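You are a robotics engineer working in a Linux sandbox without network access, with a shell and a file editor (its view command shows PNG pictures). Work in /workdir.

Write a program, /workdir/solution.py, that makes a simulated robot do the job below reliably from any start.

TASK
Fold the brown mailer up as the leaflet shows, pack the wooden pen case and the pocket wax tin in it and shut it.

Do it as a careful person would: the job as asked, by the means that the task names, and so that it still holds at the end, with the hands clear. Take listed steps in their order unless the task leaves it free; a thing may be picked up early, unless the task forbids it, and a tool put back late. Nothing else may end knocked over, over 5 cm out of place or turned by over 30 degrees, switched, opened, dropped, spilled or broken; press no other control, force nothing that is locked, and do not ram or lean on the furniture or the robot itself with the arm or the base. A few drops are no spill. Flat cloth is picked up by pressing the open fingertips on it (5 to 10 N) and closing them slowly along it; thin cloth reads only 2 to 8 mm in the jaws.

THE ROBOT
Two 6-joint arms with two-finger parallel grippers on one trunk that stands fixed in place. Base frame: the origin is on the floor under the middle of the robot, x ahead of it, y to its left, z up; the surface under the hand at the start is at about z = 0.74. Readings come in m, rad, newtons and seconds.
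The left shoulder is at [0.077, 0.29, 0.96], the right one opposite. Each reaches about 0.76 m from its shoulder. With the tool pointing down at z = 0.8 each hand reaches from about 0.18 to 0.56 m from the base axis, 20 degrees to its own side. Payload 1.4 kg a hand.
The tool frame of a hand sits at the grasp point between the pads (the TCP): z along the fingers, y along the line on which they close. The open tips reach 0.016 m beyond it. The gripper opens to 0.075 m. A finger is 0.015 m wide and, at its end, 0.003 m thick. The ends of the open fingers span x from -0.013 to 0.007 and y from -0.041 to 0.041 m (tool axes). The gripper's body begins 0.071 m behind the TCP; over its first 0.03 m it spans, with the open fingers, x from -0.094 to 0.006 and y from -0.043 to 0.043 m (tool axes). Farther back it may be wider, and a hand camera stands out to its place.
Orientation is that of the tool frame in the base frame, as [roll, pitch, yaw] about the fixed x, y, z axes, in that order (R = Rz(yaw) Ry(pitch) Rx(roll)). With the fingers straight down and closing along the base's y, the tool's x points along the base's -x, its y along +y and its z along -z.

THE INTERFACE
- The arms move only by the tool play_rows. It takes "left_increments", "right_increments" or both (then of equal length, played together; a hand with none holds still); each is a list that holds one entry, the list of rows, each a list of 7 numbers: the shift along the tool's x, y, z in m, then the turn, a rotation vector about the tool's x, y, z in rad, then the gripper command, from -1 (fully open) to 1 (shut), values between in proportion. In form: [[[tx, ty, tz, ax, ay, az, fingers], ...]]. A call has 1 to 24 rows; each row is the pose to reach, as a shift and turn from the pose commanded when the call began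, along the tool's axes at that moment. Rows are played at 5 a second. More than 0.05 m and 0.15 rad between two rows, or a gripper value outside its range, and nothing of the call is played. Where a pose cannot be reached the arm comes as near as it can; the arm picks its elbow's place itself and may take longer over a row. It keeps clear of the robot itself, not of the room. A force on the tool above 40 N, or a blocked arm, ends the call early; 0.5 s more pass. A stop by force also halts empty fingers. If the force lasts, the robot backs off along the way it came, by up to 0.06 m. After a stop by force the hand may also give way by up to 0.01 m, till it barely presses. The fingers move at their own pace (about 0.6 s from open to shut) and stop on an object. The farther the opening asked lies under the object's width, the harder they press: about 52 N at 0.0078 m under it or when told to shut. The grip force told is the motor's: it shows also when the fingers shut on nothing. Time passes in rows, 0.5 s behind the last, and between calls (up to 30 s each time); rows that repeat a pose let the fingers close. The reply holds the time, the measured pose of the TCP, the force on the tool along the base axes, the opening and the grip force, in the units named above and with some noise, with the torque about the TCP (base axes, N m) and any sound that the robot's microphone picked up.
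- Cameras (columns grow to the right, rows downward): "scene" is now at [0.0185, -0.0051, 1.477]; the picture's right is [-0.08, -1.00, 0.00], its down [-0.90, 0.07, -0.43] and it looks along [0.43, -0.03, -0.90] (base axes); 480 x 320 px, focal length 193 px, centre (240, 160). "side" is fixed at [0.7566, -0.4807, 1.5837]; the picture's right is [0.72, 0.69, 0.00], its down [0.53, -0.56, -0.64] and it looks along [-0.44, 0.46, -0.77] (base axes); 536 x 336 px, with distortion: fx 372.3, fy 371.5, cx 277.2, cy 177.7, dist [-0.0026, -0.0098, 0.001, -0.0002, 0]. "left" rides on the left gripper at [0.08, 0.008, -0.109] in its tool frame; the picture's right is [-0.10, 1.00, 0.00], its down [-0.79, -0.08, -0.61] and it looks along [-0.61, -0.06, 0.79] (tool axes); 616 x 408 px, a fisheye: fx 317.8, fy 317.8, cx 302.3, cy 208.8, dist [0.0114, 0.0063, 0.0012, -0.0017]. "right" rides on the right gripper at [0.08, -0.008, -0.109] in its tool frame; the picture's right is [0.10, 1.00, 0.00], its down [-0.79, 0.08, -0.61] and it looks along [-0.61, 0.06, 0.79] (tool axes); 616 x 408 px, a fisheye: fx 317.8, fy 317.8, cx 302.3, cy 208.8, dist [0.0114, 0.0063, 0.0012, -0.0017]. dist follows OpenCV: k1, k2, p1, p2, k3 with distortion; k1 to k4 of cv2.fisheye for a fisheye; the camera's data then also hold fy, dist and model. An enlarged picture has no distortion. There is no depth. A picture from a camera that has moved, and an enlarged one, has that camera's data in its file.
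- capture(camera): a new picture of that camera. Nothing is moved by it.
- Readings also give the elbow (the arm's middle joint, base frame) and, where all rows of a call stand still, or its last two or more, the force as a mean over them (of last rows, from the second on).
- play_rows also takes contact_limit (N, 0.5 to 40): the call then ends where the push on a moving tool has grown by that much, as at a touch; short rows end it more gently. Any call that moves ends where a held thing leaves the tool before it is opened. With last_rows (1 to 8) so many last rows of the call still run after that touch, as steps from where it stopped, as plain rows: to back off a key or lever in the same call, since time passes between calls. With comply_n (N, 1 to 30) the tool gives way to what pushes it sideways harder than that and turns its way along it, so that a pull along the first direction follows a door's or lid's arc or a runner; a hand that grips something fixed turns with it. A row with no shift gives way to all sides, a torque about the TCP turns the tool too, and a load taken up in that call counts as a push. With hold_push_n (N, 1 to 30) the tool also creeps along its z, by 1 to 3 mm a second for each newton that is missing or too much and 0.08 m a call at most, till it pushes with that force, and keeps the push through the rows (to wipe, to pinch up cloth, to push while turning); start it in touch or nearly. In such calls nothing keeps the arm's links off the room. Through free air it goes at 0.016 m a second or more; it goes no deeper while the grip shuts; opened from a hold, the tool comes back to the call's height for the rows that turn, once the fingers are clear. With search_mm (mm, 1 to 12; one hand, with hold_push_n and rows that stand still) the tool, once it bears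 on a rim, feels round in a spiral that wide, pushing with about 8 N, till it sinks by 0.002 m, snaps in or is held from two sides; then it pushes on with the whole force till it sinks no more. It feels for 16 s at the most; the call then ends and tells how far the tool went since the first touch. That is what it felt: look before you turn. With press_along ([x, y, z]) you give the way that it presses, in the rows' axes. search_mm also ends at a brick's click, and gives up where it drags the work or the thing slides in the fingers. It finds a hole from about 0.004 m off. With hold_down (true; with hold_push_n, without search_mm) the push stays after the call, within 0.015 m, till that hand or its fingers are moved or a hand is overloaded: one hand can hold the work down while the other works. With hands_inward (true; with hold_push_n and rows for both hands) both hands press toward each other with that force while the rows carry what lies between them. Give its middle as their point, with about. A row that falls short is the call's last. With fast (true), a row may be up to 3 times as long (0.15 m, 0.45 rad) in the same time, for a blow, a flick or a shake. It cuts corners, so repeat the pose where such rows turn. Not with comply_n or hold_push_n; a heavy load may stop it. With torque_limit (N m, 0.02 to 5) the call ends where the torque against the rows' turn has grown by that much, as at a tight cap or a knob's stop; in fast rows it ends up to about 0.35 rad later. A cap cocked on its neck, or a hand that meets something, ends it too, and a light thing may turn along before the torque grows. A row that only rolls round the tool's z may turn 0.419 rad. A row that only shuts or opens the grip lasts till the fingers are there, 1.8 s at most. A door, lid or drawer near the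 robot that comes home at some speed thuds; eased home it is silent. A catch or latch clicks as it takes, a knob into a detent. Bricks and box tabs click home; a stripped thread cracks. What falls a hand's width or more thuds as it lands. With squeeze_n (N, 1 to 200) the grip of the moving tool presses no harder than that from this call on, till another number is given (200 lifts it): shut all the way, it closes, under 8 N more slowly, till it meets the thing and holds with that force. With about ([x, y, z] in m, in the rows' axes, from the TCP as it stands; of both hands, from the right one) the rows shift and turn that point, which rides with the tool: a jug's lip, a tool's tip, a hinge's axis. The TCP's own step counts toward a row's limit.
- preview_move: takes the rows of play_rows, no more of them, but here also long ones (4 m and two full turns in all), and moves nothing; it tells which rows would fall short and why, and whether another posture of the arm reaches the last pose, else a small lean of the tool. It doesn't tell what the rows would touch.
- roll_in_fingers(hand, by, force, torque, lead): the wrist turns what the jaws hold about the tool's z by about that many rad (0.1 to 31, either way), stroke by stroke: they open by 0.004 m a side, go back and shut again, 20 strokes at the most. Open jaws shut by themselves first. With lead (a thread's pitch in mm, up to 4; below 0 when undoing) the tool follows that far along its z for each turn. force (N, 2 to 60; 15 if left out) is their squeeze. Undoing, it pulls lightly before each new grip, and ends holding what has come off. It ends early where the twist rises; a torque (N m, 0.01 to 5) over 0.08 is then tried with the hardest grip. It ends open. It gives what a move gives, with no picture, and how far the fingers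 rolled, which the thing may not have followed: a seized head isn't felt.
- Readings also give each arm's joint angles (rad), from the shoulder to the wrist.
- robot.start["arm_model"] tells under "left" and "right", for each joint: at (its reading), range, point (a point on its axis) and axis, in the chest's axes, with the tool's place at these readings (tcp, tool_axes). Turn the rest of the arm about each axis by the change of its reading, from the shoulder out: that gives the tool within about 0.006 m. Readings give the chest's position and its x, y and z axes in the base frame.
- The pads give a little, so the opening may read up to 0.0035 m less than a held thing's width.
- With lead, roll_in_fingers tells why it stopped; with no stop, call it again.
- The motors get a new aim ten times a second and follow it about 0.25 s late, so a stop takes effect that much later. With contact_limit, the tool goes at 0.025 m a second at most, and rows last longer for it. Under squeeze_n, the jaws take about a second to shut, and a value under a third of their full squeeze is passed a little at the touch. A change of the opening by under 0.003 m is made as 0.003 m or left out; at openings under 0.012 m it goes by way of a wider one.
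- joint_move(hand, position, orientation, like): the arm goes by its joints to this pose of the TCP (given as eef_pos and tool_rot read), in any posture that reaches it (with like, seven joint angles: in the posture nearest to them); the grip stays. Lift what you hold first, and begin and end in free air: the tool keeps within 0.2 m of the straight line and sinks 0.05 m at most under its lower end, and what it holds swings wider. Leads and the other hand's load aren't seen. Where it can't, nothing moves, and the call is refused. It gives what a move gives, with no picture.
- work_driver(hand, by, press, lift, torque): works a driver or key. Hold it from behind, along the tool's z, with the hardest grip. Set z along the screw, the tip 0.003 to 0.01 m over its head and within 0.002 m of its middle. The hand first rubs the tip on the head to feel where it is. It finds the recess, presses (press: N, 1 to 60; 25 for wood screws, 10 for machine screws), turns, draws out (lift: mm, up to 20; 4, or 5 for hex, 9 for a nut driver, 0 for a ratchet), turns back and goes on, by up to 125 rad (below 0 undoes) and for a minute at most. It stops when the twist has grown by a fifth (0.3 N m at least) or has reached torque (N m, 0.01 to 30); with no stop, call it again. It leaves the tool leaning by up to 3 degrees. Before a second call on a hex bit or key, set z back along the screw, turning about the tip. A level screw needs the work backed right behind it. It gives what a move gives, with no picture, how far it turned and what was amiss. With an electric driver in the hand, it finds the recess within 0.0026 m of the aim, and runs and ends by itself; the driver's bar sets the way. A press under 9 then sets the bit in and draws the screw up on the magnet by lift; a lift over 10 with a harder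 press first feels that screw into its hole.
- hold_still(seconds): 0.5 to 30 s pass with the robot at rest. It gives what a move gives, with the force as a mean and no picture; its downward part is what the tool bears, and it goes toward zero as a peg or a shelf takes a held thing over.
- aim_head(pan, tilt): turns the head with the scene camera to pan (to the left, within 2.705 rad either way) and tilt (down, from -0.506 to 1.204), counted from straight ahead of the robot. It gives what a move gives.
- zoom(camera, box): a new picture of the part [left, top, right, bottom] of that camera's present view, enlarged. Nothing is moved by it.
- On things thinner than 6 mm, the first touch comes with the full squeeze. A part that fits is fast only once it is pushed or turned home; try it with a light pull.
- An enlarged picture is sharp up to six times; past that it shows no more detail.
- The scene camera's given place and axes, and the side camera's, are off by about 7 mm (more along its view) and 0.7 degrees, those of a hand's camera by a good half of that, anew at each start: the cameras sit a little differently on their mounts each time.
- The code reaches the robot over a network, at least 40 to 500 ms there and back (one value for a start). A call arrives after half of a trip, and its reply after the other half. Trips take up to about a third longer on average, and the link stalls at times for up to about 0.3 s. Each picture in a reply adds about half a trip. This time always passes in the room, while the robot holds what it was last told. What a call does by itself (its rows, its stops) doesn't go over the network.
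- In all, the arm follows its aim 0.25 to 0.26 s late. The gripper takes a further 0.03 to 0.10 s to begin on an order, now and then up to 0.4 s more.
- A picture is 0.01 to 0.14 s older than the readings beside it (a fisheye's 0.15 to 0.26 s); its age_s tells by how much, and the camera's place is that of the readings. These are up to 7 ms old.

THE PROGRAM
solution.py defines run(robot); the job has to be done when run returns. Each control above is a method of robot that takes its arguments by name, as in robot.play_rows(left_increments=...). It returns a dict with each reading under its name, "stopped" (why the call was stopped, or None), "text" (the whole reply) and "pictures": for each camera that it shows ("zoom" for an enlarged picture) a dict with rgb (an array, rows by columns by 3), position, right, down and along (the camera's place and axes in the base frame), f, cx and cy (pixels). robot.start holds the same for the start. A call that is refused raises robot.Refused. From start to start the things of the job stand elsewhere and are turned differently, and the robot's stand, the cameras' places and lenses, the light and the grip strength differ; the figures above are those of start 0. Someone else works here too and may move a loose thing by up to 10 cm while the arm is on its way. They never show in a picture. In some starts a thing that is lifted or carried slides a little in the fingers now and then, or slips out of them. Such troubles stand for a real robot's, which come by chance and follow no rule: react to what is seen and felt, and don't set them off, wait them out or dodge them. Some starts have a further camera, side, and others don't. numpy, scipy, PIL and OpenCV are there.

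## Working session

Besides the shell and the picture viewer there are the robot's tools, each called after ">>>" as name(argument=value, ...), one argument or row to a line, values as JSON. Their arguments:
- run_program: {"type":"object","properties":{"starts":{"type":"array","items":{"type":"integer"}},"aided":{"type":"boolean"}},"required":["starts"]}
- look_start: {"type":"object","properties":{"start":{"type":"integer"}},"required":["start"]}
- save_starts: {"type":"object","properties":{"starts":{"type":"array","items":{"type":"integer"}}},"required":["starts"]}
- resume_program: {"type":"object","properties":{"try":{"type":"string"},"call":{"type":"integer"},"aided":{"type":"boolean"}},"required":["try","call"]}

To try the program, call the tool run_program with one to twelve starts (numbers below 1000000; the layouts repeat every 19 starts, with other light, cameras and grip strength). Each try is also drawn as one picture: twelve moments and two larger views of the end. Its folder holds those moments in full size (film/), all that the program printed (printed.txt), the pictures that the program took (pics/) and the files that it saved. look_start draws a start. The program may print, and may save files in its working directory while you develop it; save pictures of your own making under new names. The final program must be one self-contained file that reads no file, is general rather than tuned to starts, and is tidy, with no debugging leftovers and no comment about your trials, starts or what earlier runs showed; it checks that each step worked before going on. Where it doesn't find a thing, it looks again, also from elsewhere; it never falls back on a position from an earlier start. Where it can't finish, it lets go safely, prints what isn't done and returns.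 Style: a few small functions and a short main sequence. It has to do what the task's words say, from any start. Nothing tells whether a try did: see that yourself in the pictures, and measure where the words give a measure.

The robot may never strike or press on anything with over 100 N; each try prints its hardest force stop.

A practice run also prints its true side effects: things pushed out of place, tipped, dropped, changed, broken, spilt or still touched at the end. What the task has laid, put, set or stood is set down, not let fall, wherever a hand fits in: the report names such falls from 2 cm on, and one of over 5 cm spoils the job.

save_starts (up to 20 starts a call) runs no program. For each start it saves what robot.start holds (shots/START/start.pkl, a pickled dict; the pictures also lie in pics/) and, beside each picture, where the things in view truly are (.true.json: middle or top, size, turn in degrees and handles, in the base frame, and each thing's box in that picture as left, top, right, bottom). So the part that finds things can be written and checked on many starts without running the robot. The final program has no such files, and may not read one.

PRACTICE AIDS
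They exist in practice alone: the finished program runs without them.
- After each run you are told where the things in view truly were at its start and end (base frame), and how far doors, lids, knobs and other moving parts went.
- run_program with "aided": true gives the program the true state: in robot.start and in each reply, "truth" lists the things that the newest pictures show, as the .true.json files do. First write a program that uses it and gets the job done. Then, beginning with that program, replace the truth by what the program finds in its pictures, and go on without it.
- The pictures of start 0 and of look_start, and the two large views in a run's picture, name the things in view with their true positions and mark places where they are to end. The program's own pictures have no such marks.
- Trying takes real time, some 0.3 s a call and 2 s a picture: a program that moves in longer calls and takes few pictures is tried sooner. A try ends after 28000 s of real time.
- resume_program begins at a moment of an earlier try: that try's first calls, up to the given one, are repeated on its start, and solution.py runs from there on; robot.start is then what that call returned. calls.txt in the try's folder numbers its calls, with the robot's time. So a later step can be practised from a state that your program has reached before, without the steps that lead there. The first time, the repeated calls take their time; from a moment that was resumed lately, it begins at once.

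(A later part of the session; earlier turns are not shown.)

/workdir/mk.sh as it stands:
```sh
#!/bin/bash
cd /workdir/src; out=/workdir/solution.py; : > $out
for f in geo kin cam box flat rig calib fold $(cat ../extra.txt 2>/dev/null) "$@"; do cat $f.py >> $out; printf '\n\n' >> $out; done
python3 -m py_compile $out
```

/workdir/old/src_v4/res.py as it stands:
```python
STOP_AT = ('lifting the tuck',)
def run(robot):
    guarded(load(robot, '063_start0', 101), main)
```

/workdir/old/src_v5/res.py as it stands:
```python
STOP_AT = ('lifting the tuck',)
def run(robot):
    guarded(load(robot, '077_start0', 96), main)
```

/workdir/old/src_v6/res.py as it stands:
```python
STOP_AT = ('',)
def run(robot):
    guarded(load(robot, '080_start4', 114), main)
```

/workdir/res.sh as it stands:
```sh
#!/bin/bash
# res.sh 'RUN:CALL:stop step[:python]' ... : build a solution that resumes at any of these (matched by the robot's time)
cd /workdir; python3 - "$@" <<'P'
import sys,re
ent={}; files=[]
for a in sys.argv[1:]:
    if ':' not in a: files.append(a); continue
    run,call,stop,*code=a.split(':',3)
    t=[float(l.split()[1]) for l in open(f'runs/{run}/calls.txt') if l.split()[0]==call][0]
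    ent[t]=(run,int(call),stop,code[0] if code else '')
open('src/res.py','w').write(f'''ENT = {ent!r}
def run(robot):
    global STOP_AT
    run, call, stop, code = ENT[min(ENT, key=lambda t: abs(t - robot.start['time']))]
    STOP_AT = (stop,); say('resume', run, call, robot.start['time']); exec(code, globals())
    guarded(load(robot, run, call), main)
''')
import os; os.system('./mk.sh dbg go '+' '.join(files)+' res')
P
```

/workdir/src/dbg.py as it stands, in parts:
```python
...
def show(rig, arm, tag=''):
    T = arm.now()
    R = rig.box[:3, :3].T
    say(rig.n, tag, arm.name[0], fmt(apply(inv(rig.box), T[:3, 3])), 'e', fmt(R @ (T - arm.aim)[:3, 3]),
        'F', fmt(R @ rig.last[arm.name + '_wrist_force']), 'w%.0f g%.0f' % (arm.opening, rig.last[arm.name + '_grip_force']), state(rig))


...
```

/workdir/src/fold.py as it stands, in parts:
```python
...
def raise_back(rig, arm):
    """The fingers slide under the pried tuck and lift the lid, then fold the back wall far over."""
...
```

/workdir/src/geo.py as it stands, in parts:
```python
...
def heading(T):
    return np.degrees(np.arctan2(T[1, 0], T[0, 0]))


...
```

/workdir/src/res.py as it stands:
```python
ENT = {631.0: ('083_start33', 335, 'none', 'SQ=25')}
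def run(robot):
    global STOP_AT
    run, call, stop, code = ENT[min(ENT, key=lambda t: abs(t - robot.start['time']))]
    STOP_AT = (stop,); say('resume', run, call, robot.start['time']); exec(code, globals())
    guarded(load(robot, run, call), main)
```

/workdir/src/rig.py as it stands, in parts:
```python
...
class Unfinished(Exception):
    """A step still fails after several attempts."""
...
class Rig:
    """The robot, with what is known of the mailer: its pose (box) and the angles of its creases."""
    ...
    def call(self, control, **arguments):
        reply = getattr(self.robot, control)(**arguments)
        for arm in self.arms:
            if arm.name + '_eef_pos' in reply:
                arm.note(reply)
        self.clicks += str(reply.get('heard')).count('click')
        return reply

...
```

```bash
cd /workdir && cat src/geo.py src/kin.py src/cam.py src/box.py src/flat.py src/calib.py; cat sum2.sh seg.sh pics.sh
```

```text
"""Folds the mailer in the leaflet's order, packs the pen case and the tin, and shuts the lid.

Lengths are in mm and angles in degrees (joint angles in rad). The mailer's frame lies on the table under the middle
of its floor: X runs along the box to the right, Y from the front wall toward the lid, Z up.
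"""
import re
from contextlib import suppress
from functools import lru_cache

import cv2
import numpy as np
from scipy.optimize import least_squares
from scipy.spatial.transform import Rotation


# ---------------------------------------------------------------- geometry

UP = np.array([0, 0, 1.0])


def unit(v):
    return np.asarray(v, float) / np.linalg.norm(v)


def rot(axis, deg):
    axis = np.eye(3)['xyz'.index(axis)] if isinstance(axis, str) else unit(axis)
    return cv2.Rodrigues(np.radians(deg) * axis)[0]


def rotvec(R):
    return Rotation.from_matrix(R).as_rotvec()


def pose(p=(0, 0, 0), R=np.eye(3)):
    T = np.eye(4)
    T[:3, :3], T[:3, 3] = R, p
    return T


def inv(T):
    return pose(-T[:3, :3].T @ T[:3, 3], T[:3, :3].T)


def apply(T, P):
    return np.asarray(P, float) @ T[:3, :3].T + T[:3, 3]


def about(point, axis, deg):
    R = rot(axis, deg)
    return pose(point - R @ point, R)


def nudge(x):
    return pose(x[:3], cv2.Rodrigues(np.radians(x[3:6]))[0])


def slide(x):
    return pose([x[0], x[1], 0], rot('z', x[2]))


def heading(T):
    return np.degrees(np.arctan2(T[1, 0], T[0, 0]))


def gap(A, B):
    return np.linalg.norm(B[:3, 3] - A[:3, 3]), np.degrees(np.linalg.norm(rotvec(A[:3, :3].T @ B[:3, :3])))


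def between(A, B, u):
    turn = cv2.Rodrigues(u * rotvec(A[:3, :3].T @ B[:3, :3]))[0]
    return pose(A[:3, 3] + u * (B[:3, 3] - A[:3, 3]), A[:3, :3] @ turn)


def steps(A, B, mm, deg):
    """Poses from A (left out) to B that lie no farther apart than this."""
    d, a = gap(A, B)
    n = int(max(d / mm, a / deg)) + 1
    return [between(A, B, (k + 1) / n) for k in range(n)]
# ---------------------------------------------------------------- the arms
# Hand poses are those of the fingertips: the tool frame, moved forward to the fingers' end.

SIDE = {'left': 1, 'right': -1}
TIP = pose([0, 0, 16])
Q_LOW = np.array([-2.583, -1.535, 0.035, -1.535, 0.035, -2.059])
Q_HIGH = np.array([3.019, 2.059, 3.054, 1.535, 3.106, 2.059])
FRICTION = np.array([7, 23, 16, 22, 22, 26]) / 1000
SAG = np.array([0, 3, 4, 0, 0, 0]) / 1000
LEANS = [(np.cos(a), np.sin(a), 0) for a in np.arange(8) * np.pi / 4] + [(0, 0, 1), (0, 0, -1)]
STIFFNESS = np.array([80, 80, 80, 40, 10, 10]) * 1000


def joints(side, T):
    """Joint angles (elbow up) for the hand pose T; a pose beyond reach gives a stretched elbow."""
    R = T[:3, :3]
    w = T[:3, 3] - R @ [44, 0, 182.3] - [60, 300 * side, 960]
    swing = np.arctan2(w[1], w[0])
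    back = rot('z', -np.degrees(swing))
    z = back @ R[:, 2]
    pitch, yaw = (np.arctan2(-z[2], z[0]) + np.pi / 2) % (2 * np.pi) - np.pi / 2, np.arcsin(np.clip(z[1], -1, 1))
    r, h = np.hypot(w[0], w[1]) - 20 - 74 * np.cos(pitch), w[2] + 74 * np.sin(pitch)
    a, b = 264, np.hypot(245, 60)
    d = np.clip(np.hypot(r, h), a - b + 0.01, a + b - 0.01)
    upper = np.arctan2(h, r) + np.arccos((a * a + d * d - b * b) / (2 * a * d))
    fore = upper - np.pi + np.arccos((a * a + b * b - d * d) / (2 * a * b)) - np.arctan2(60, 245)
    y = (back.T @ rot('y', np.degrees(pitch)) @ rot('z', np.degrees(yaw))).T @ R[:, 1]
    return np.array([-side * swing, np.pi / 2 - upper, upper - fore, pitch + fore, np.pi / 2 + side * yaw,
                     -side * np.arctan2(y[2], y[1])])


def margin(side, T):
    """How far (rad) the pose stays from the joint limits and from the stretched elbow."""
    q = joints(side, T)
    short = gap(forward(side, q)[0], T)[0] if q[2] < 0.3 else 0
    return min((q - Q_LOW).min(), (Q_HIGH - q).min(), q[2] - 0.55 - short / 100)


def reachable(side, T):
    """The pose T, leaned about the fingertips just so far that the arm reaches it with some room."""
    for _ in range(30):
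        if margin(side, T) > 0.1:
            break
        T = max((T @ nudge([0, 0, 0, *turn]) for turn in LEANS), key=lambda T: margin(side, T))
    return T


def forward(side, q):
    """Hand pose and its 6 x 6 Jacobian at these joint angles."""
    points = np.array([[60, 0, 0], [80, 0, 0], [80, 0, 264], [325, 0, 324], [399, 0, 324], [434, 0, 324]])
    axes = np.array([[0, 0, -side], [0, 1, 0], [0, 1, 0], [0, 1, 0], [0, 0, side], [-side, 0, 0]])
    T, lines = pose([0, 300 * side, 960]), []
    for p, a, turn in zip(points, axes, np.degrees(q) - [0, 0, 90, 0, 90, 0]):
        lines.append((apply(T, p), T[:3, :3] @ a))
        T = T @ about(p, a, turn)
    T = T @ pose([581.3, 0, 280], rot('y', 90))
    return T, np.array([[*np.cross(a, T[:3, 3] - p), *a] for p, a in lines]).T
# ---------------------------------------------------------------- pictures

class View:
    """One picture with its camera: T is the camera's pose (x right, y down, z along)."""

    def __init__(self, pic):
        self.rgb = np.asarray(pic['rgb'], np.float32)
        axes = Rotation.from_matrix(np.array([pic['right'], pic['down'], pic['along']]).T).as_matrix()
        self.T = pose(np.array(pic['position']) * 1000, axes)
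        self.f = np.array([pic['f'], pic.get('fy', pic['f'])])
        self.c = np.array([pic['cx'], pic['cy']]) - 0.5
        self.k = np.array(pic['dist']) if pic.get('model') == 'fisheye' else None

    def pixels(self, P, T=None):
        q = apply(inv(self.T if T is None else T), P)
        if self.k is None:
            return self.c + self.f * q[..., :2] / np.maximum(q[..., 2:], 1)
        r = np.linalg.norm(q[..., :2], axis=-1, keepdims=True) + 1e-9
        a = np.arctan2(r, q[..., 2:])
        return self.c + self.f * q[..., :2] / r * a * np.polyval([*self.k[::-1], 1], a * a)

    def inside(self, uv, rim=2):
        h, w = self.rgb.shape[:2]
        return (uv[..., 0] > rim) & (uv[..., 0] < w - 1 - rim) & (uv[..., 1] > rim) & (uv[..., 1] < h - 1 - rim)

    def sample(self, uv):
        uv = uv.astype(np.float32)
        return cv2.remap(self.rgb, uv[..., 0], uv[..., 1], cv2.INTER_LINEAR, borderMode=cv2.BORDER_REPLICATE)
# ---------------------------------------------------------------- the mailer

TABLE = 740
# Right half of the flat blank's outline.
HALF = np.array([(0, -108.5), (5, -110), (9, -114), (10.5, -119), (98.5, -119), (98.5, -117.3), (126.5, -115.4),
                 (151.6, -101), (151.5, -64), (148.5, -60.5), (151, -59), (163, -59), (163, -55), (228.6, -52),
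                 (228.6, 52), (163, 55), (163, 59), (151, 59), (148.5, 60.5), (151.5, 64), (151.5, 101), (126.5, 115.3),
                 (98.5, 117.3), (98.5, 120), (91, 120), (91, 122), (97, 123), (108, 128), (119.8, 138.2),
                 (130.7, 153.2), (142, 169.3), (142, 207), (91, 224.6), (91, 232), (85.3, 232), (85.3, 267),
                 (83.8, 274.5), (79.5, 281), (73, 285.5), (65.3, 287), (0, 287)])
OUTLINE = np.r_[HALF, HALF[-2:0:-1] * [-1, 1]]


def both_halves(half):
    return half + [(-x, y) for x, y in half[::-1]]


def make_panels():
    """Each panel's parent, a point on its crease, the crease's axis and its convex outline in the flat blank."""
    ear = [(97.3, 60.5), (148.5, 60.5), (151.5, 64), (151.5, 101), (126.5, 115.3), (97.3, 117.3)]
    panels = {'floor': (None, 0, 0, both_halves([(100.7, -57.5), (100.7, 57.5)])),
              'front': ('floor', (0, -57.5), (-1, 0), both_halves([(98.5, -119), (98.5, -57.5)])),
              'back': ('floor', (0, 57.5), (1, 0), both_halves([(98.5, 57.5), (98.5, 119)])),
              'lid': ('back', (0, 118.6), (1, 0), both_halves([(91, 118.6), (91, 231)])),
              'tuck': ('lid', (0, 230), (1, 0), both_halves([(85.3, 230), (85.3, 267), (83.8, 274.5), (79.5, 281),
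                                                             (73, 285.5), (65.3, 287)]))}
    for end, u in (('left', -1), ('right', 1)):
        for name, parent, shape in (
                ('front ear', 'front', [(x, -y) for x, y in ear]), ('back ear', 'back', ear),
                ('outer', 'floor', [(100.7, -59), (162.5, -59), (162.5, 59), (100.7, 59)]),
                ('top', end + ' outer', [(161.8, -55), (168.8, -55), (168.8, 55), (161.8, 55)]),
                ('inner', end + ' top', [(168.8, -55), (228.6, -52), (228.6, 52), (168.8, 55)]),
                ('wing', 'lid', [(89.5, 122), (97, 123), (108, 128), (119.8, 138.2), (142, 169.3), (142, 207),
                                 (89.5, 225)])):
            panels[f'{end} {name}'] = parent, (u * shape[0][0], 0), (0, -u), [(u * x, y) for x, y in shape]
    return panels


PANELS = make_panels()


@lru_cache(4096)
def hinge(name, angle):
    return about(np.array([*PANELS[name][1], 1.5]), [*PANELS[name][2], 0], angle)


def folded(name, angles):
    """Where the creases' angles put this panel: from the flat blank's coordinates to the mailer's frame."""
    parent = PANELS[name][0]
    return folded(parent, angles) @ hinge(name, angles.get(name, 0)) if parent else np.eye(4)
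# ---------------------------------------------------------------- finding the flat blank

def along_outline(poly, step=4):
    """Points along a closed polygon and its outward normals there."""
    P, N = [], []
    for a, b in zip(poly, np.roll(poly, -1, 0)):
        length = np.linalg.norm(b - a)
        for u in np.arange(3, length - 2, step) if length > 7 else []:
            P.append([*(a + u * (b - a) / length), 2.8])
            N.append([(b - a)[1] / length, (a - b)[0] / length, 0])
    return np.array(P), np.array(N)


RIM, RIM_OUT = along_outline(OUTLINE)


def rim_edges(view, T, reach):
    """Where brown card meets grey table near each point of the outline, seen from the camera pose T."""
    uv = view.pixels(RIM, T)
    t = view.pixels(RIM + np.cross(RIM_OUT, [0, 0, 1]), T) - uv
    t /= np.linalg.norm(t, axis=1, keepdims=True) + 1e-9
    n = t[:, ::-1] * [1, -1]
    n *= np.sign(((view.pixels(RIM + RIM_OUT, T) - uv) * n).sum(1))[:, None]
    s = np.arange(-reach - 4, reach + 8.1, 0.5)
    c = sum(view.sample(uv[:, None] + s[None, :, None] * n[:, None] + k * t[:, None]) for k in (-1, 0, 1)) / 3
    warm = c[..., 0] - c[..., 2]
    drop = (warm[:, 6:-18] - warm[:, 10:-14]) * (c[:, 24:, 2] > 1.15 * c[:, :-24, 2])
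    k, i = np.clip(drop.argmax(1), 1, drop.shape[1] - 2), np.arange(len(uv))
    a, b, c = drop[i, k - 1], drop[i, k], drop[i, k + 1]
    shift = s[8:-16][k] + 0.5 * np.clip((a - c) / (2 * (a - 2 * b + c) - 1e-6), -1, 1)
    return uv + shift[:, None] * n, n, view.inside(uv, 4) & (b > 8)


def fit_rim(view, T, reaches, free=nudge, size=6):
    """Camera pose in the flat blank's frame, its information matrix and the number of edge points that agree."""
    for reach in reaches:
        e, n, ok = rim_edges(view, T, reach)
        if ok.sum() < 20:
            return T, np.eye(size), 0
        step = (lambda x: T @ free(x)) if size == 6 else (lambda x: free(x) @ T)
        r = least_squares(lambda x: ((view.pixels(RIM[ok], step(x)) - e[ok]) * n[ok]).sum(1), np.zeros(size),
                          loss='cauchy', f_scale=max(reach / 6, 0.5), x_scale='jac', max_nfev=25)
        T = step(r.x)
    return T, r.jac.T @ r.jac, int((abs(r.fun) < 1).sum())


def top_view(view, z, cell, x=(50, 850), y=(-650, 650)):
    """The picture laid on a level plane (rows along x, columns along y), the grid, and which cells it shows."""
    X, Y = np.meshgrid(np.arange(*x, cell), np.arange(*y, cell), indexing='ij')
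    P = np.stack([X, Y, np.full(X.shape, z)], -1)
    uv, eye = view.pixels(P), view.T[:3, 3]
    clear = eye[0] + (X - eye[0]) * (eye[2] - 890) / (eye[2] - z) > 165
    return view.sample(uv), P, view.inside(uv) & (clear | (eye[2] < 1300))


def table_tint(rgb, P, seen):
    """Log colour ratios (red to blue, green to blue) of the grey table."""
    c = np.log(rgb[seen & (abs(P[..., 0] - 420) < 200) & (abs(P[..., 1]) < 420)] + 4)
    c = c[c[:, 2] > np.percentile(c[:, 2], 45)]
    return np.median(c[:, :2] - c[:, 2:], 0)


def find_blank(view):
    """Pose of the flat blank in a head picture and how well its shape matches (0 to 1)."""
    cell = 5
    rgb, P, seen = top_view(view, TABLE + 3, cell)
    c = np.log(rgb + 4)
    brown = np.clip((c[..., 0] - c[..., 2] - table_tint(rgb, P, seen)[0] - 0.27) / 0.12, -1, 1) * seen
    brown = cv2.copyMakeBorder(brown.astype(np.float32), 64, 64, 64, 64, cv2.BORDER_CONSTANT)
    best = (-1,)
    for deg in range(0, 360, 3):
        shape = np.zeros((129, 129), np.uint8)
        cv2.fillPoly(shape, [np.round((OUTLINE @ rot('z', deg)[:2, :2].T / cell + 64)[:, ::-1] * 8).astype(np.int32)], 1, shift=3)
        ring = cv2.dilate(shape, np.ones((11, 11), np.uint8)) - shape
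        score = cv2.matchTemplate(brown, (shape / shape.sum() - ring / ring.sum()).astype(np.float32) / 2, cv2.TM_CCORR)
        i = np.unravel_index(score.argmax(), score.shape)
        best = max(best, (score[i], deg, i))
    M = pose([*P[best[2]][:2], TABLE], rot('z', best[1]))
    T = fit_rim(view, inv(M) @ view.T, (8, 4, 3), slide, 3)[0]
    return view.T @ inv(T), float(best[0])


def tip_pixel(grey, guess):
    """The end of the dark finger that stands up into the picture near this pixel."""
    u0, v0 = np.round(guess).astype(int) - 24
    crop = cv2.resize(cv2.GaussianBlur(grey[v0:v0 + 60, u0:u0 + 48], (0, 0), 0.6), None, fx=4, fy=4, interpolation=cv2.INTER_CUBIC)
    labels = cv2.connectedComponents((crop < (np.percentile(crop[-40:], 10) + np.median(crop[:100])) / 2).astype(np.uint8))[1]
    ys, xs = np.nonzero(labels == np.bincount(labels[-20:].ravel(), minlength=2)[1:].argmax() + 1)
    if len(ys) < 50:
        return guess
    top = np.sort(ys)[12]
    return np.array([u0 + (xs[ys < top + 20].mean() + 0.5) / 4 - 0.5, v0 + (top + 0.5) / 4 - 0.5])


TIPS = np.array([[5.5, -39.2, -0.5], [5.5, 39.2, -0.5]])
# ---------------------------------------------------------------- learning where the hands truly are

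DOWN = np.diag([-1.0, 1.0, -1.0])


def survey_poses(side, centre):
    x, y = np.clip(centre[0], 330, 400), side * np.clip(side * centre[1], -40, 120)
    table = [(0, 50, 900, 0, 0, 0), (0, 140, 840, -90, 0, 0), (0, 40, 830, -90, -40, 0), (30, 20, 830, -30, -15, -25),
             (-20, 80, 830, 0, -45, 0), (-10, 100, 840, 45, 0, 0), (-20, 120, 840, -45, 20, 0), (-30, 20, 830, -60, 0, 15)]
    return [pose([x + dx, y + side * dy, z], rot('y', pitch) @ rot('x', side * roll) @ rot('z', side * yaw) @ DOWN) @ TIP
            for dx, dy, z, yaw, roll, pitch in table]


def survey(rig, arm):
    """Pictures of the flat blank from several postures: what the joints read and where the camera truly was."""
    shots, tips, drift = [], [], np.eye(4)
    for T in survey_poses(arm.side, rig.box[:3, 3]):
        if margin(arm.side, T) < 0.08:
            continue
        rig.go(arm, T, T, pace=42)
        view = View(rig.call('capture', camera=arm.name)['pictures'][arm.name])
        camera, information, count = fit_rim(view, inv(rig.box) @ drift @ view.T, (40, 25, 12, 6, 3, 3))
        tips.append([tip_pixel(view.rgb.mean(2), p) for p in view.pixels(apply(arm.read, TIPS))])
        if count > 70:
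            drift = rig.box @ camera @ inv(view.T)
            shots.append((joints(arm.side, arm.read), camera, np.linalg.inv(information)))
    arm.view, arm.eye = view, inv(arm.read) @ view.T
    park(rig, arm)
    return shots, np.median(tips, 0)


def calibrate(rig, surveys):
    """Finds the joints' zero errors, the cameras' mounts and the blank's pose that explain both surveys."""
    def residuals(x):
        box, out = rig.box @ slide(x[:3]), []
        for arm, (shots, tips), p in zip(rig.arms, surveys, x[3:].reshape(2, 12)):
            mount = arm.eye @ nudge(p[6:])
            for q, camera, spread in shots:
                E = inv(box @ camera) @ forward(arm.side, q + np.radians(p[:6]))[0] @ mount
                root = np.linalg.cholesky(spread + np.diag([1] * 3 + [0.3] * 3) ** 2)
                out += list(np.linalg.solve(root, np.r_[E[:3, 3], np.degrees(rotvec(E[:3, :3]))]))
            out += list((arm.view.pixels(TIPS, mount) - tips).ravel() / 0.5)
            out += list(p / np.repeat([1.5, 4, 0.8], [6, 3, 3]))
        return np.array(out)

    x = least_squares(residuals, np.zeros(27), loss='soft_l1', f_scale=2).x
    rig.box = rig.box @ slide(x[:3])
    for arm, p in zip(rig.arms, x[3:].reshape(2, 12)):
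        arm.zero, arm.mount = np.radians(p[:6]), nudge(p[6:])
        arm.q = arm.q + arm.zero
        arm.aim = forward(arm.side, arm.q)[0]
#!/bin/bash
# only what is out of the ordinary in the last n runs
cd /workdir; for d in $(ls -d runs/* | sort -V | tail -${1:-1}); do python3 - $d <<'P'
import sys,re,collections
L=open(sys.argv[1]+'/out.txt').read().split('\n'); c=collections.Counter(); notes=[]; cur=''; rolls=[]; last=''
usual={'moving':99,'the left side wall':3,'the right side wall':3,'the left wing':2,'the right wing':2}
for l in L:
    m=re.match(r'## (.*) call (\d+)',l)
    if m:
        cur=m[1]; at=m[2]; c[cur]+=1
        if c[cur]>usual.get(cur,1): notes.append(f'AGAIN {cur}@{at} after [{last}]')
    elif 'LOOK' in l: last=' '.join(l.split()[2:])
    elif re.match(r'\d+ roll',l): roll=l.split()[2]
    elif 'heard: click' in l: rolls.append(roll if 'roll' in dir() else '?')
    elif re.search(r'STOPPED|TROUBLE|UNFIN|Error|File|KEYS|poor fit|meet|at its end|heard',l) and not re.search('left the tool|TROUBLE stopped|stops so far',l):
        notes.append(f'({cur}@{at}) '+re.sub(r' \(the readings.*|; the commanded.*|stopped in |the force on the tool passed its limit at|approached as far.*: row \d+ ','',l)[:130])
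    if re.match(r'\d+ item (tin|pen case) 0.[7-9]',l): c[l.split(' 0.')[0].split('item ')[1]+'@']=l.split('in box ')[1].split()[0]
end=[l for l in L if l.startswith(('DONE','UNFIN'))]
st=re.findall(r'\b(?:lid|tuck|lw|rw|lt|rt)[=~]-?\d+',L[-3])
print('==',sys.argv[1][5:],end,' '.join(st),'seen',last,'| moves',c['moving'],'rolls',rolls,'case',c['pen case@'],'tin',c['tin@'],L[-2][10:]); print('  '+'\n  '.join(notes[:14])) if notes else 0
P
done
#!/bin/bash
# seg.sh RUN from to: lines of out.txt between two stage calls
cd /workdir; awk -v a=$2 -v b=${3:-99999} '/^##/{c=$(NF-1)+0; on=(c>=a && c<b)} on' runs/$1/out.txt | sed -E 's/ \(the readings.*//; s/; the commanded.*//; s/stopped in //; s/the force on the tool passed its limit at//' | grep -v 'stops so far' | grep -v '^TROUBLE row' | cut -c1-150
#!/bin/bash
# pics.sh cols scale n [pattern]: montage of the last n pictures of the last run
cd /workdir; d=$(ls -d runs/* | sort -V | tail -1); python3 mont.py my/a.png $1 $2 $(ls $d/pics/*$4.png | sort -V | tail -$3)
```

```bash
cd /workdir && ls runs | tail -12 && ./seg.sh 088_start39 0 300 | grep -v dragged | head -90; grep -h " lean " runs/08[0-8]*/out.txt | awk '{print $9,$10}' | sort | uniq -c | sort -k2 | tr '\n' ';'
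```

```text
084_start33
085_start27
086_start32
087_start33
088_start38
088_start39
088_start40
088_start42
088_start43
088_start45
088_start47
088_start48
## setting the tin aside call 51 t=84
56 item tin 0.99 610,233,740 in box -243,136,0 91 err 6,3,0 tilt 0
61 round l -241,141,7 e 2,2,-1 F 0,4,-3 w75 g0  box+0,-0,+0
62 gripped l -240,143,7 e 2,4,-1 F 0,2,0 w49 g28  box+0,-0,+0
64 carried l -442,-56,20 e 3,-1,-2 F -2,6,-2 w49 g28  box+0,-0,+0
68 down l -444,-54,7 e 1,1,-1 F 1,1,1 w49 g28  box+0,-0,+0
76 LOOK   
78 item tin 0.99 419,442,740 in box -449,-59,0 91 err 0,2,0 tilt 0
## moving call 78 t=124
98 LOOK  box+2,+8,+11 
## moving call 98 t=154
115 LOOK  box-1,+2,+6 
## moving call 115 t=180
132 LOOK  box+4,+3,+3 
## lifting the tuck call 132 t=205
137 pressed r -9,262,-3 e 6,6,-6 F 4,-1,31 w74 g0  box+0,+1,-0
138 gripped r -10,261,-3 e 6,5,-6 F 3,0,33 w65 g10  box-1,+4,-0
141 lean r -13,250,22 e 2,4,-4 F -4,3,23 w52 g3 tuck=45 box-1,+3,-0
144 open r -18,249,101 e -2,3,6 F -1,1,-3 w62 g0 tuck=20 box+0,+3,-0
148 LOOK tuck6/20   
## lifting the tuck call 148 t=240
154 pressed r -8,260,-3 e 7,4,-6 F 4,-1,33 w74 g0  box+0,+1,-0
155 gripped r -9,260,-3 e 7,4,-6 F 6,0,31 w63 g12  box-1,+5,-0
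158 lean r -13,250,21 e 2,3,-4 F -1,3,25 w48 g6 tuck=66 box-0,+4,-0
161 open r -19,249,100 e -4,3,5 F 0,2,-3 w58 g0 tuck=31 box-0,+4,-0
165 LOOK tuck38/31   
## lifting the front call 165 t=277
170 pressed l -30,-95,-2 e 6,-7,-5 F 4,2,33 w75 g0  box+1,+0,+0
171 gripped l -30,-95,-2 e 6,-6,-5 F 4,-2,33 w65 g15  box+0,-2,+0
174 lean l -32,-79,25 e 3,-1,-1 F -3,-2,25 w57 g15 front=43 box+1,-1,+0
177 open l -38,-80,98 e -3,-2,2 F 0,-1,-2 w67 g0 front=16 box+1,-1,+0
181 LOOK front17 tuck38/31   
## the front wall call 181 t=313
189 hold r 5,37,1 e -1,2,-1 F 3,1,23 w0 g42  box+0,+0,+0
195 under l -22,-103,2 e 3,-3,-4 F -4,-5,-4 w0 g42 front=18 box+0,+0,+0
198 bend 9 141 l -17,-21,30 e 8,0,0 F 2,-7,11 w0 g42 rfe=-16 lfe=-16 front=142 box-1,+0,+0
199 bend 13 144 l -17,-20,29 e 8,2,-2 F -2,-6,13 w0 g42 rfe=-22 lfe=-22 front=145 box-1,+0,+0
200 bend 14 147 l -17,-19,27 e 8,3,-3 F 0,-7,14 w0 g42 rfe=-28 lfe=-28 front=147 box-1,+0,+0
202 dwell l -17,-19,30 e 8,3,-1 F 0,-3,4 w0 g42 rfe=-25 lfe=-25 front=145 box-1,+0,+0
203 out l -24,-89,33 e 1,-2,-4 F 4,1,2 w0 g42 rfe=-12 lfe=-12 front=86 box-1,+0,+0
210 LOOK front88   
## the back wall call 210 t=380
216 hold l -37,-18,0 e 3,-6,-3 F 0,-1,25 w0 g42 front=71 box-1,+1,+0
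221 under r 21,262,5 e 1,0,-1 F -4,4,-3 w0 g42  box-1,+1,+0
222 lifted r 23,9,137 e 3,-4,0 F 5,4,1 w0 g42 lid=60 box-1,+0,+0
224 under r 16,103,24 e -4,5,0 F 5,5,4 w0 g42 lid=3 tuck=138 box-1,+0,+0
226 bend 9 162 r 32,23,13 e 12,2,-18 F 6,3,2 w0 g42 lid=19 box-1,+0,+0
228 dwell r 29,22,19 e 9,1,-12 F 0,-1,-3 w0 g42  box-1,+0,+0
229 out r 22,87,37 e 2,0,0 F 1,-1,3 w0 g42 lid=18 tuck=73 box-1,+0,+0
236 LOOK front73 lid13 tuck61  box-0,+11,-2 
## lifting the tuck call 236 t=450
241 pressed r -9,262,-3 e 6,6,-6 F 4,-1,32 w75 g0 lid=12 tuck=59 box-1,+4,-0 tilt12
242 gripped r -9,262,-3 e 6,6,-6 F 5,0,33 w71 g10  box-1,+5,-0 tilt12
245 lean r -14,230,10 e 2,-16,-17 F -2,-1,20 w16 g0 tuck=116 box-1,+6,-0 tilt12
248 open r -16,243,99 e -1,-2,2 F 1,0,-3 w26 g0 lid=22 tuck=73 box+7,+17,+2
252 LOOK lid22 tuck68  box+7,+28,-1 
## the back wall call 252 t=487
259 hold l -40,-14,0 e 0,-2,-2 F 1,1,24 w0 g42 tuck~69 box-0,+0,+0
262 under r 22,261,5 e 2,-1,-1 F -4,3,-2 w0 g44  box-0,+0,+0
263 lifted r 20,10,135 e 0,-2,-2 F 6,3,-1 w0 g44 lid=28 box-0,+0,+0
265 under r 22,103,22 e 2,6,-3 F 0,4,4 w0 g44 lid=3 tuck=140 box-0,+0,+0
267 bend 9 163 r 28,28,11 e 8,6,-20 F 4,3,1 w0 g44 lid=15 box-0,+0,+0
269 dwell r 26,25,19 e 6,3,-11 F -1,-1,-3 w0 g43  box-0,+0,+0
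270 out r 22,87,36 e 2,0,-1 F -1,-1,2 w0 g44 tuck=80 box-0,+0,+0
277 LOOK lid11   
## lifting the tuck call 277 t=557
284 pressed r -9,261,-2 e 7,5,-6 F 3,-3,31 w74 g0 lid=10 tuck=63 box-0,+3,+0 tilt10
285 gripped r -9,261,-3 e 7,5,-6 F 5,-1,31 w68 g10  box-0,+5,+0 tilt9
288 lean r -14,231,10 e 2,-16,-16 F -1,1,22 w18 g0 tuck=116 box-0,+6,+0 tilt9
291 open r -18,242,98 e -2,-4,2 F 0,0,-2 w28 g0 lid=20 tuck=77 box+4,+15,+1
295 LOOK lid18 tuck76  box+3,+21,-1 
## the back wall call 295 t=596
303 hold l -41,-15,1 e 0,-2,-2 F 1,0,24 w0 g42 tuck~74 box-0,+1,-0
308 under r 20,261,6 e 2,-1,0 F -3,3,-4 w0 g44  box-0,+1,-0
309 lifted r 20,10,135 e 1,-2,-1 F 5,3,1 w0 g43 lid=26 box-0,+1,-0
311 under r 19,103,22 e 0,6,-2 F 0,3,4 w0 g44 lid=4 tuck=140 box-0,+1,-0
313 bend 9 161 r 28,27,12 e 9,6,-19 F 4,3,2 w0 g44 lid=15 box-0,+1,-0
315 dwell r 24,24,19 e 5,2,-12 F 1,0,-3 w0 g44  box-0,+1,-0
316 out r 19,87,37 e 0,0,0 F 5,-1,2 w0 g44 tuck=82 box-0,+1,-0
323 LOOK lid11 tuck67  box-2,+5,-1 
      1 w10 g2;      1 w12 g0;      1 w16 g0;      1 w18 g0;      1 w19 g0;      1 w25 g0;      1 w26 g0;      1 w41 g0;      1 w43 g0;      1 w44 g0;      1 w48 g6;      1 w49 g0;      1 w51 g0;      1 w51 g10;      1 w51 g11;      1 w51 g13;      2 w51 g14;      2 w51 g15;      1 w51 g2;      1 w51 g5;      1 w52 g1;      1 w52 g12;      1 w52 g2;      3 w52 g3;      3 w53 g2;      1 w54 g1;      2 w54 g2;      2 w55 g0;      2 w55 g2;      1 w56 g11;      1 w56 g13;      1 w56 g14;      1 w57 g10;      2 w57 g11;      1 w57 g13;      4 w57 g14;      3 w57 g15;      1 w57 g16;      1 w57 g4;      1 w57 g5;      1 w57 g6;
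```

```bash
cd /workdir && ./seg.sh 088_start43 520 700 | head -60; grep -n "item" runs/088_start4[578]/out.txt | cut -c1-140 | head -50
```

```text
## the right side wall call 527 t=974
534 hold r 90,-6,60 e -5,-2,-3 F 0,-2,24 w0 g42 ri=86 rt=95 box-0,-1,+0
535 topped r 94,1,126 e -1,5,3 F 0,-1,-2 w0 g42  box+1,-2,+0
539 LOOK ri96   
540 item pen case 0.43 354,16,743 in box -26,-41,3 2 err -77,451,3 tilt 0
542 item pen case 0.98 429,-437,740 in box 428,28,0 90 err -2,-2,0 tilt 0
## packing the pen case call 542 t=996
544 item pen case 0.78 421,-437,740 in box 428,20,0 89 err -15,-58,0 tilt 0
549 round r 427,30,15 e -1,7,6 F 1,-6,17 w75 g0  box-1,-1,-0
550 gripped r 430,21,1 e 2,-2,-8 F 0,-1,9 w0 g4  box-1,-1,-0
TROUBLE the pen case is not in the jaws
557 LOOK tuck18   
558 item pen case 0.43 354,16,743 in box -26,-41,3 4 err -81,416,-6 tilt 90
560 item pen case 0.52 656,-46,740 in box 39,260,0 -176 err 220,354,-9 tilt 90
563 item pen case 0.73 722,-149,740 in box 142,325,0 110 err 286,251,-9 tilt 90
## packing the pen case call 563 t=1025
569 item pen case 0.51 756,-130,740 in box 124,359,0 94 err 320,270,-9 tilt 90
TROUBLE the pen case is no longer where it was
576 LOOK   
577 item pen case 0.43 352,16,743 in box -26,-43,3 4 err -83,416,-6 tilt 90
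579 item pen case 0.50 656,-54,740 in box 47,260,0 -176 err 221,346,-9 tilt 90
582 item pen case 0.72 708,-149,740 in box 142,311,0 110 err 272,251,-9 tilt 90
## packing the pen case call 582 t=1049
587 item pen case 0.51 746,-130,740 in box 123,349,0 94 err 310,270,-9 tilt 90
TROUBLE the pen case is no longer where it was
594 LOOK   
595 item pen case 0.46 353,15,743 in box -25,-42,3 4 err -82,415,-6 tilt 90
597 item pen case 0.49 656,-53,740 in box 46,260,0 -176 err 221,347,-9 tilt 90
600 item pen case 0.77 705,-148,740 in box 141,309,0 110 err 270,252,-9 tilt 90
## packing the pen case call 600 t=1072
606 item pen case 0.53 771,-124,740 in box 118,375,0 94 err 336,275,-9 tilt 90
TROUBLE the pen case is no longer where it was
613 LOOK   
614 item pen case 0.44 352,16,743 in box -26,-43,3 3 err -83,416,-6 tilt 90
616 item pen case 0.52 656,-46,740 in box 39,260,0 -176 err 220,354,-9 tilt 90
619 item pen case 0.77 719,-147,740 in box 140,323,0 108 err 284,253,-9 tilt 90
## packing the pen case call 619 t=1096
623 item pen case 0.48 754,-128,740 in box 122,358,0 93 err 318,272,-9 tilt 90
TROUBLE the pen case is no longer where it was
630 LOOK   
631 item pen case 0.45 354,17,743 in box -27,-41,3 1 err -81,417,-6 tilt 90
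633 item pen case 0.49 656,-54,740 in box 47,260,0 -176 err 221,346,-9 tilt 90
636 item pen case 0.75 718,-147,740 in box 140,322,0 108 err 283,253,-9 tilt 90
## packing the pen case call 636 t=1118
640 item pen case 0.51 758,-58,740 in box 52,363,0 119 err 323,342,-9 tilt 90
TROUBLE the pen case is no longer where it was
647 LOOK   
648 item pen case 0.42 351,15,743 in box -25,-44,3 3 err -84,415,-6 tilt 90
650 item pen case 0.53 656,-46,740 in box 39,260,0 -176 err 220,354,-9 tilt 90
653 item pen case 0.75 713,-146,740 in box 139,316,0 109 err 277,254,-9 tilt 90
UNFINISHED packing the pen case
li=92 lt=87 lo=90 lbe=90 lfe=90 ri=86 rt=95 rfe=90 back~89 ro=90 front~90 lid~-6 rbe=90 tuck~20 box-1,-2,-0
STATE end call 653
runs/088_start45/out.txt:6:47 item pen case 0.98 502,-342,740 in box 326,246,0 42 err -4,-4,0 tilt 0
runs/088_start45/out.txt:8:52 item pen case 0.97 551,-367,740 in box 332,300,0 42 err -2,-5,0 tilt 0
runs/088_start45/out.txt:11:61 item pen case 0.98 550,-366,740 in box 332,299,0 42 err -3,-4,0 tilt 0
runs/088_start45/out.txt:13:65 item pen case 0.83 552,-366,740 in box 331,301,0 42 err -1,-4,0 tilt 0
runs/088_start45/out.txt:19:86 item pen case 0.98 414,-441,740 in box 450,198,0 111 err -4,-3,0 tilt 0
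runs/088_start45/out.txt:20:88 item tin 0.99 416,372,740 in box -312,-87,0 111 err 3,0,0 tilt 0
runs/088_start45/out.txt:22:94 item tin 0.99 412,373,740 in box -311,-91,0 171 err -1,1,0 tilt 0
runs/088_start45/out.txt:28:111 item tin 0.99 426,437,740 in box -376,-101,0 111 err 3,0,0 tilt 0
runs/088_start45/out.txt:181:453 item pen case 0.44 411,-10,743 in box 10,20,3 -5 err -7,429,3 tilt 0
runs/088_start45/out.txt:182:455 item pen case 0.98 414,-441,740 in box 441,18,0 89 err -4,-3,0 tilt 0
runs/088_start45/out.txt:184:457 item pen case 0.81 414,-439,740 in box 439,18,0 89 err -4,-1,0 tilt 0
runs/088_start45/out.txt:187:464 item pen case 0.97 364,-267,758 in box 267,-30,18 -180 err -7,-3,0 tilt 0
runs/088_start45/out.txt:189:466 item pen case 0.96 384,-2,817 in box 2,-7,77 180 err -2,-4,1 tilt 1
runs/088_start45/out.txt:193:482 item pen case 0.99 390,3,743 in box -4,-3,3 1 err -1,0,0 tilt 0
runs/088_start45/out.txt:194:483 item pen case 0.99 390,3,743 in box -4,-3,3 1 err -1,0,0 tilt 0
runs/088_start45/out.txt:199:499 item pen case 0.97 431,5,743 in box -8,37,3 -0 err 0,-1,0 tilt 0
runs/088_start45/out.txt:200:500 item tin 0.47 431,-47,743 in box 45,37,3 -0 err 8,-484,3 tilt 0
runs/088_start45/out.txt:201:502 item tin 0.99 426,437,740 in box -440,37,0 89 err 3,0,0 tilt 0
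runs/088_start45/out.txt:203:507 item tin 0.99 427,439,740 in box -442,37,0 134 err 4,3,0 tilt 0
runs/088_start45/out.txt:206:513 item tin 0.97 358,255,758 in box -259,-34,18 90 err 4,0,-2 tilt 1
runs/088_start45/out.txt:208:515 item tin 0.98 376,-5,819 in box 2,-17,79 89 err 4,1,0 tilt 1
runs/088_start45/out.txt:211:534 item tin 0.99 379,-1,743 in box -2,-15,3 -0 err 0,0,0 tilt 0
runs/088_start45/out.txt:251:675 item tin 0.99 395,2,743 in box -2,-17,3 0 err 1,-1,0 tilt 0
runs/088_start47/out.txt:6:47 item pen case 0.98 518,-297,740 in box 307,-121,0 122 err 0,0,0 tilt 0
runs/088_start47/out.txt:8:50 item pen case 0.76 515,-303,740 in box 310,-126,0 122 err -3,-5,0 tilt 0
runs/088_start47/out.txt:14:69 item pen case 0.99 425,-436,740 in box 382,-270,0 60 err -1,0,0 tilt 0
runs/088_start47/out.txt:15:71 item tin 0.99 492,284,740 in box -212,143,0 60 err 0,2,0 tilt 0
runs/088_start47/out.txt:17:75 item tin 0.99 494,286,740 in box -212,146,0 60 err 2,4,0 tilt 0
runs/088_start47/out.txt:23:93 item tin 0.99 422,440,740 in box -382,159,0 60 err 0,2,0 tilt 0
runs/088_start47/out.txt:186:440 item pen case 0.45 413,-15,743 in box 9,22,3 -4 err -13,421,3 tilt 0
runs/088_start47/out.txt:187:442 item pen case 0.99 425,-436,740 in box 431,32,0 89 err -1,0,0 tilt 0
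runs/088_start47/out.txt:189:447 item pen case 0.74 418,-436,740 in box 431,25,0 89 err -8,0,0 tilt 0
runs/088_start47/out.txt:192:456 item pen case 0.87 362,-266,757 in box 261,-30,17 180 err -3,-6,0 tilt 0
runs/088_start47/out.txt:194:458 item pen case 0.86 388,-7,816 in box 2,-3,76 180 err 1,-6,3 tilt 1
runs/088_start47/out.txt:197:476 item pen case 0.99 387,-1,743 in box -6,-6,3 2 err -1,0,0 tilt 0
runs/088_start47/out.txt:198:477 item pen case 0.99 388,-1,743 in box -6,-5,3 2 err 0,0,0 tilt 0
runs/088_start47/out.txt:203:492 item pen case 0.99 432,1,743 in box -8,37,3 0 err -1,1,0 tilt 0
runs/088_start47/out.txt:204:493 item tin 0.40 431,65,743 in box -72,38,3 0 err 9,-373,3 tilt 0
runs/088_start47/out.txt:205:495 item tin 0.99 422,440,740 in box -447,39,0 89 err 0,2,0 tilt 0
runs/088_start47/out.txt:207:498 item tin 0.99 419,444,740 in box -452,36,0 134 err -3,6,0 tilt 0
runs/088_start47/out.txt:213:513 item tin 0.38 431,59,743 in box -66,38,3 0 err 68,-218,3 tilt 0
runs/088_start47/out.txt:214:515 item tin 0.99 362,279,740 in box -288,-24,0 88 err -1,2,0 tilt 0
runs/088_start47/out.txt:216:520 item tin 0.99 361,280,740 in box -289,-26,0 13 err -2,2,0 tilt 0
runs/088_start47/out.txt:219:526 item tin 0.94 347,253,759 in box -262,-40,19 89 err -1,2,1 tilt 2
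runs/088_start47/out.txt:221:528 item tin 0.97 379,-9,818 in box 1,-16,78 90 err 3,1,3 tilt 2
runs/088_start47/out.txt:224:544 item tin 0.99 381,-5,743 in box -4,-14,3 0 err -1,0,0 tilt 0
runs/088_start47/out.txt:257:663 item tin 0.99 395,-1,743 in box -4,-15,3 0 err 0,1,0 tilt 0
runs/088_start48/out.txt:6:49 item pen case 0.99 544,-305,740 in box 290,104,0 37 err -1,-2,0 tilt 0
runs/088_start48/out.txt:8:52 item pen case 0.88 550,-312,740 in box 299,107,0 37 err 5,-9,0 tilt 0
runs/088_start48/out.txt:14:75 item pen case 0.98 409,-438,740 in box 358,-73,0 66 err -3,-1,0 tilt 0
```

```bash
cd /workdir && cat > src/e17.py <<'E'
_play = Rig.play
def _stepwise(self, paths, **o):
    (arm, path), *more = paths.items()
    if more or len(path) != 20 or not isinstance(path[0], tuple): return _play(self, paths, **o)
    for k in range(0, 20, 2):
        _play(self, {arm: path[k:k + 2]}, **o); show(self, arm, 'k%d' % k)
        if k in (2, 6, 10): self.call('capture', camera='scene')
    raise Unfinished('probe')
Rig.play = _stepwise
def main(rig):
    rig.finished = getattr(rig, 'finished', set())
    back = rig.left if abs(heading(rig.box)) < 90 else rig.right
    raise_back(rig, back)
E
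grep "## the back wall" runs/088_start{39,48,45}/out.txt | head -8; ./res.sh '088_start39:210:x' '088_start48:312:x' e17 && echo ok
```

```text
runs/088_start39/out.txt:## the back wall call 210 t=380
runs/088_start39/out.txt:## the back wall call 252 t=487
runs/088_start39/out.txt:## the back wall call 295 t=596
runs/088_start39/out.txt:## the back wall call 341 t=712
runs/088_start39/out.txt:## the back wall call 388 t=828
runs/088_start48/out.txt:## the back wall call 312 t=530
runs/088_start45/out.txt:## the back wall call 212 t=360
ok
```

>>> resume_program(
  try="runs/088_start39",
  call=210,
  aided=true,
)

```text
start 39: the program ran to its end; ended at 417 s after 23 calls; force stops 0; side effects: order box is still touched; order box front is still touched; picture: runs/089_start39/film.png
truly, at the start (base frame, m): brown mailer middle [0.46, -0.001, 0.741], turned -90.0 degrees; wooden pen case middle [0.541, -0.45, 0.749], turned -139.0 degrees; brown mailer inside top [0.464, -0.001, 0.743], turned -90.0 degrees; pocket wax tin middle [0.59, 0.239, 0.749], turned 50.0 degrees; brown mailer right front ear middle [0.374, -0.125, 0.741], turned to -0.0 degrees (shut 90.0, open 0.0); brown mailer right inner wall middle [0.46, -0.2, 0.741], turned to 0.0 degrees (shut 90.0, open 0.0); brown mailer right wall top middle [0.46, -0.167, 0.741], turned to 0.0 degrees (shut 90.0, open 0.0); brown mailer right outer wall middle [0.46, -0.133, 0.741], turned to -0.0 degrees (shut 90.0, open 0.0); brown mailer front wall middle [0.372, -0.002, 0.741], turned to 0.0 degrees (shut 90.0, open 0.0); brown mailer right back ear middle [0.547, -0.124, 0.741], turned to 0.0 degrees (shut 90.0, open 0.0); brown mailer back wall middle [0.548, -0.001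, 0.741], turned to -0.0 degrees (shut 90.0, open 0.0); brown mailer left inner wall middle [0.46, 0.197, 0.741], turned to 0.0 degrees (shut 90.0, open 0.0); brown mailer right lid wing middle [0.635, -0.113, 0.741], turned to 0.0 degrees (shut 90.0, open 0.0); brown mailer left front ear middle [0.373, 0.121, 0.741], turned to -0.0 degrees (shut 90.0, open 0.0); brown mailer left wall top middle [0.46, 0.164, 0.741], turned to 0.0 degrees (shut 90.0, open 0.0); brown mailer left outer wall middle [0.46, 0.13, 0.741], turned to -0.0 degrees (shut 90.0, open 0.0)
truly, at the end (base frame, m): brown mailer middle [0.381, 0.07, 0.741], turned -176.0 degrees; wooden pen case middle [0.541, -0.45, 0.749], turned -139.0 degrees; brown mailer inside top [0.381, 0.066, 0.743], turned -176.0 degrees; pocket wax tin middle [0.402, 0.446, 0.749], turned 4.0 degrees; brown mailer tuck flap middle [0.383, 0.032, 0.861], turned to 35.2 degrees (shut 90.0, open 0.0); brown mailer front wall middle [0.376, 0.136, 0.77], turned to 72.1 degrees (shut 90.0, open 0.0); brown mailer left outer wall middle [0.512, 0.078, 0.742], turned to 0.1 degrees (shut 90.0, open 0.0); brown mailer left front ear middle [0.498, 0.149, 0.768], turned to -11.5 degrees (shut 90.0, open 0.0); brown mailer lid middle [0.386, -0.02, 0.801], turned to 109.3 degrees (shut 90.0, open 0.0); brown mailer back wall middle [0.386, -0.018, 0.747], turned to 10.5 degrees (shut 90.0, open 0.0); brown mailer left wall top middle [0.546, 0.08, 0.742], turned to -0.0 degrees (shut 90.0, open 0.0); brown mailer left back ear middle [0.509, -0.008, 0.747], turned to 0.0 degrees (shut 90.0, open 0.0); brown mailer right lid wing middle [0.275, -0.027, 0.802], turned to 0.1 degrees (shut 90.0, open 0.0); brown mailer left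 lid wing middle [0.498, -0.012, 0.802], turned to 0.1 degrees (shut 90.0, open 0.0); brown mailer left inner wall middle [0.579, 0.083, 0.742], turned to -0.0 degrees (shut 90.0, open 0.0); brown mailer right front ear middle [0.254, 0.133, 0.768], turned to -11.5 degrees (shut 90.0, open 0.0)
truly, parts that move: brown mailer right front ear turns from 90 (shut) to 0 (open) degrees: -0 at the start, -27.9 to -0 on the way, -11.5 at the end; brown mailer right inner wall turns from 90 (shut) to 0 (open) degrees: 0 at the start, 0 to 0.1 on the way, 0.1 at the end; brown mailer right wall top turns from 90 (shut) to 0 (open) degrees: 0 at the start, -0.1 to 0 on the way, -0.1 at the end; brown mailer right outer wall turns from 90 (shut) to 0 (open) degrees: -0 at the start, -0.1 to 0.1 on the way, 0.1 at the end; brown mailer front wall turns from 90 (shut) to 0 (open) degrees: 0 at the start, 0 to 147.3 on the way, 72.1 at the end; brown mailer right back ear turns from 90 (shut) to 0 (open) degrees: 0 at the start, 0 to 0.1 on the way, 0.1 at the end; brown mailer back wall turns from 90 (shut) to 0 (open) degrees: -0 at the start, -0 to 15.1 on the way, 10.5 at the end; brown mailer left inner wall turns from 90 (shut) to 0 (open) degrees: 0 at the start, 0 to 0 on the way, -0 at the end
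```

>>> resume_program(
  try="runs/088_start48",
  call=312,
  aided=true,
)

```text
start 48: the program ran to its end; ended at 568 s after 26 calls; force stops 1, the hardest at 41 N; side effects: order box is still touched; order box lid is still touched; order box front is still touched; picture: runs/090_start48/film.png
truly, at the start (base frame, m): brown mailer middle [0.33, -0.075, 0.741], turned -65.0 degrees; wooden pen case middle [0.548, -0.292, 0.749], turned 152.0 degrees; brown mailer inside top [0.334, -0.073, 0.743], turned -65.0 degrees; pocket wax tin middle [0.385, 0.184, 0.749], turned 154.0 degrees; brown mailer right front ear middle [0.304, -0.223, 0.741], turned to -0.0 degrees (shut 90.0, open 0.0); brown mailer right inner wall middle [0.415, -0.254, 0.741], turned to 0.0 degrees (shut 90.0, open 0.0); brown mailer right wall top middle [0.401, -0.224, 0.741], turned to 0.0 degrees (shut 90.0, open 0.0); brown mailer left inner wall middle [0.245, 0.105, 0.741], turned to 0.0 degrees (shut 90.0, open 0.0); brown mailer right outer wall middle [0.386, -0.194, 0.741], turned to -0.0 degrees (shut 90.0, open 0.0); brown mailer left wall top middle [0.259, 0.075, 0.741], turned to 0.0 degrees (shut 90.0, open 0.0); brown mailer left back ear middle [0.356, 0.073, 0.741], turned to 0.0 degrees (shut 90.0, open 0.0); brown mailer left lid wing middle [0.44, 0.102, 0.741], turned to 0.0 degrees (shut 90.0, open 0.0); brown mailer front wall middle [0.251, -0.112, 0.741], turned to 0.0 degrees (shut 90.0, open 0.0)
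truly, at the end (base frame, m): brown mailer middle [0.384, -0.064, 0.741], turned -3.0 degrees; wooden pen case middle [0.418, -0.429, 0.749], turned -179.0 degrees; brown mailer inside top [0.384, -0.06, 0.743], turned -3.0 degrees; pocket wax tin middle [0.402, 0.449, 0.749], turned 147.0 degrees; brown mailer lid middle [0.385, -0.046, 0.851], turned to 8.4 degrees (shut 90.0, open 0.0); brown mailer front wall middle [0.38, -0.131, 0.77], turned to 71.1 degrees (shut 90.0, open 0.0); brown mailer tuck flap middle [0.383, -0.086, 0.922], turned to 18.4 degrees (shut 90.0, open 0.0); brown mailer back wall middle [0.386, -0.015, 0.771], turned to 105.5 degrees (shut 90.0, open 0.0); brown mailer right outer wall middle [0.515, -0.071, 0.742], turned to 0.5 degrees (shut 90.0, open 0.0); brown mailer right front ear middle [0.502, -0.142, 0.767], turned to -12.6 degrees (shut 90.0, open 0.0); brown mailer left lid wing middle [0.273, -0.041, 0.852], turned to 0.9 degrees (shut 90.0, open 0.0); brown mailer right back ear middle [0.509, -0.021, 0.769], turned to 1.3 degrees (shut 90.0, open 0.0); brown mailer right lid wing middle [0.496, -0.052, 0.852], turned to 1.0 degrees (shut 90.0, open 0.0); brown mailer right wall top middle [0.549, -0.072, 0.742], turned to 0.9 degrees (shut 90.0, open 0.0); brown mailer left back ear middle [0.263, -0.008, 0.77], turned to 0.1 degrees (shut 90.0, open 0.0); brown mailer right inner wall middle [0.582, -0.074, 0.743], turned to 0.6 degrees (shut 90.0, open 0.0)
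truly, parts that move: brown mailer right front ear turns from 90 (shut) to 0 (open) degrees: -0 at the start, -28.1 to -0 on the way, -12.6 at the end; brown mailer right inner wall turns from 90 (shut) to 0 (open) degrees: 0 at the start, 0 to 0.7 on the way, 0.6 at the end; brown mailer right wall top turns from 90 (shut) to 0 (open) degrees: 0 at the start, 0 to 0.9 on the way, 0.9 at the end; brown mailer left inner wall turns from 90 (shut) to 0 (open) degrees: 0 at the start, 0 to 0 on the way, 0 at the end; brown mailer right outer wall turns from 90 (shut) to 0 (open) degrees: -0 at the start, -0 to 0.9 on the way, 0.5 at the end; brown mailer left wall top turns from 90 (shut) to 0 (open) degrees: 0 at the start, 0 to 0 on the way, 0 at the end; brown mailer left back ear turns from 90 (shut) to 0 (open) degrees: 0 at the start, 0 to 0.4 on the way, 0.1 at the end; brown mailer left lid wing turns from 90 (shut) to 0 (open) degrees: 0 at the start, -0.1 to 0.9 on the way, 0.9 at the end
```

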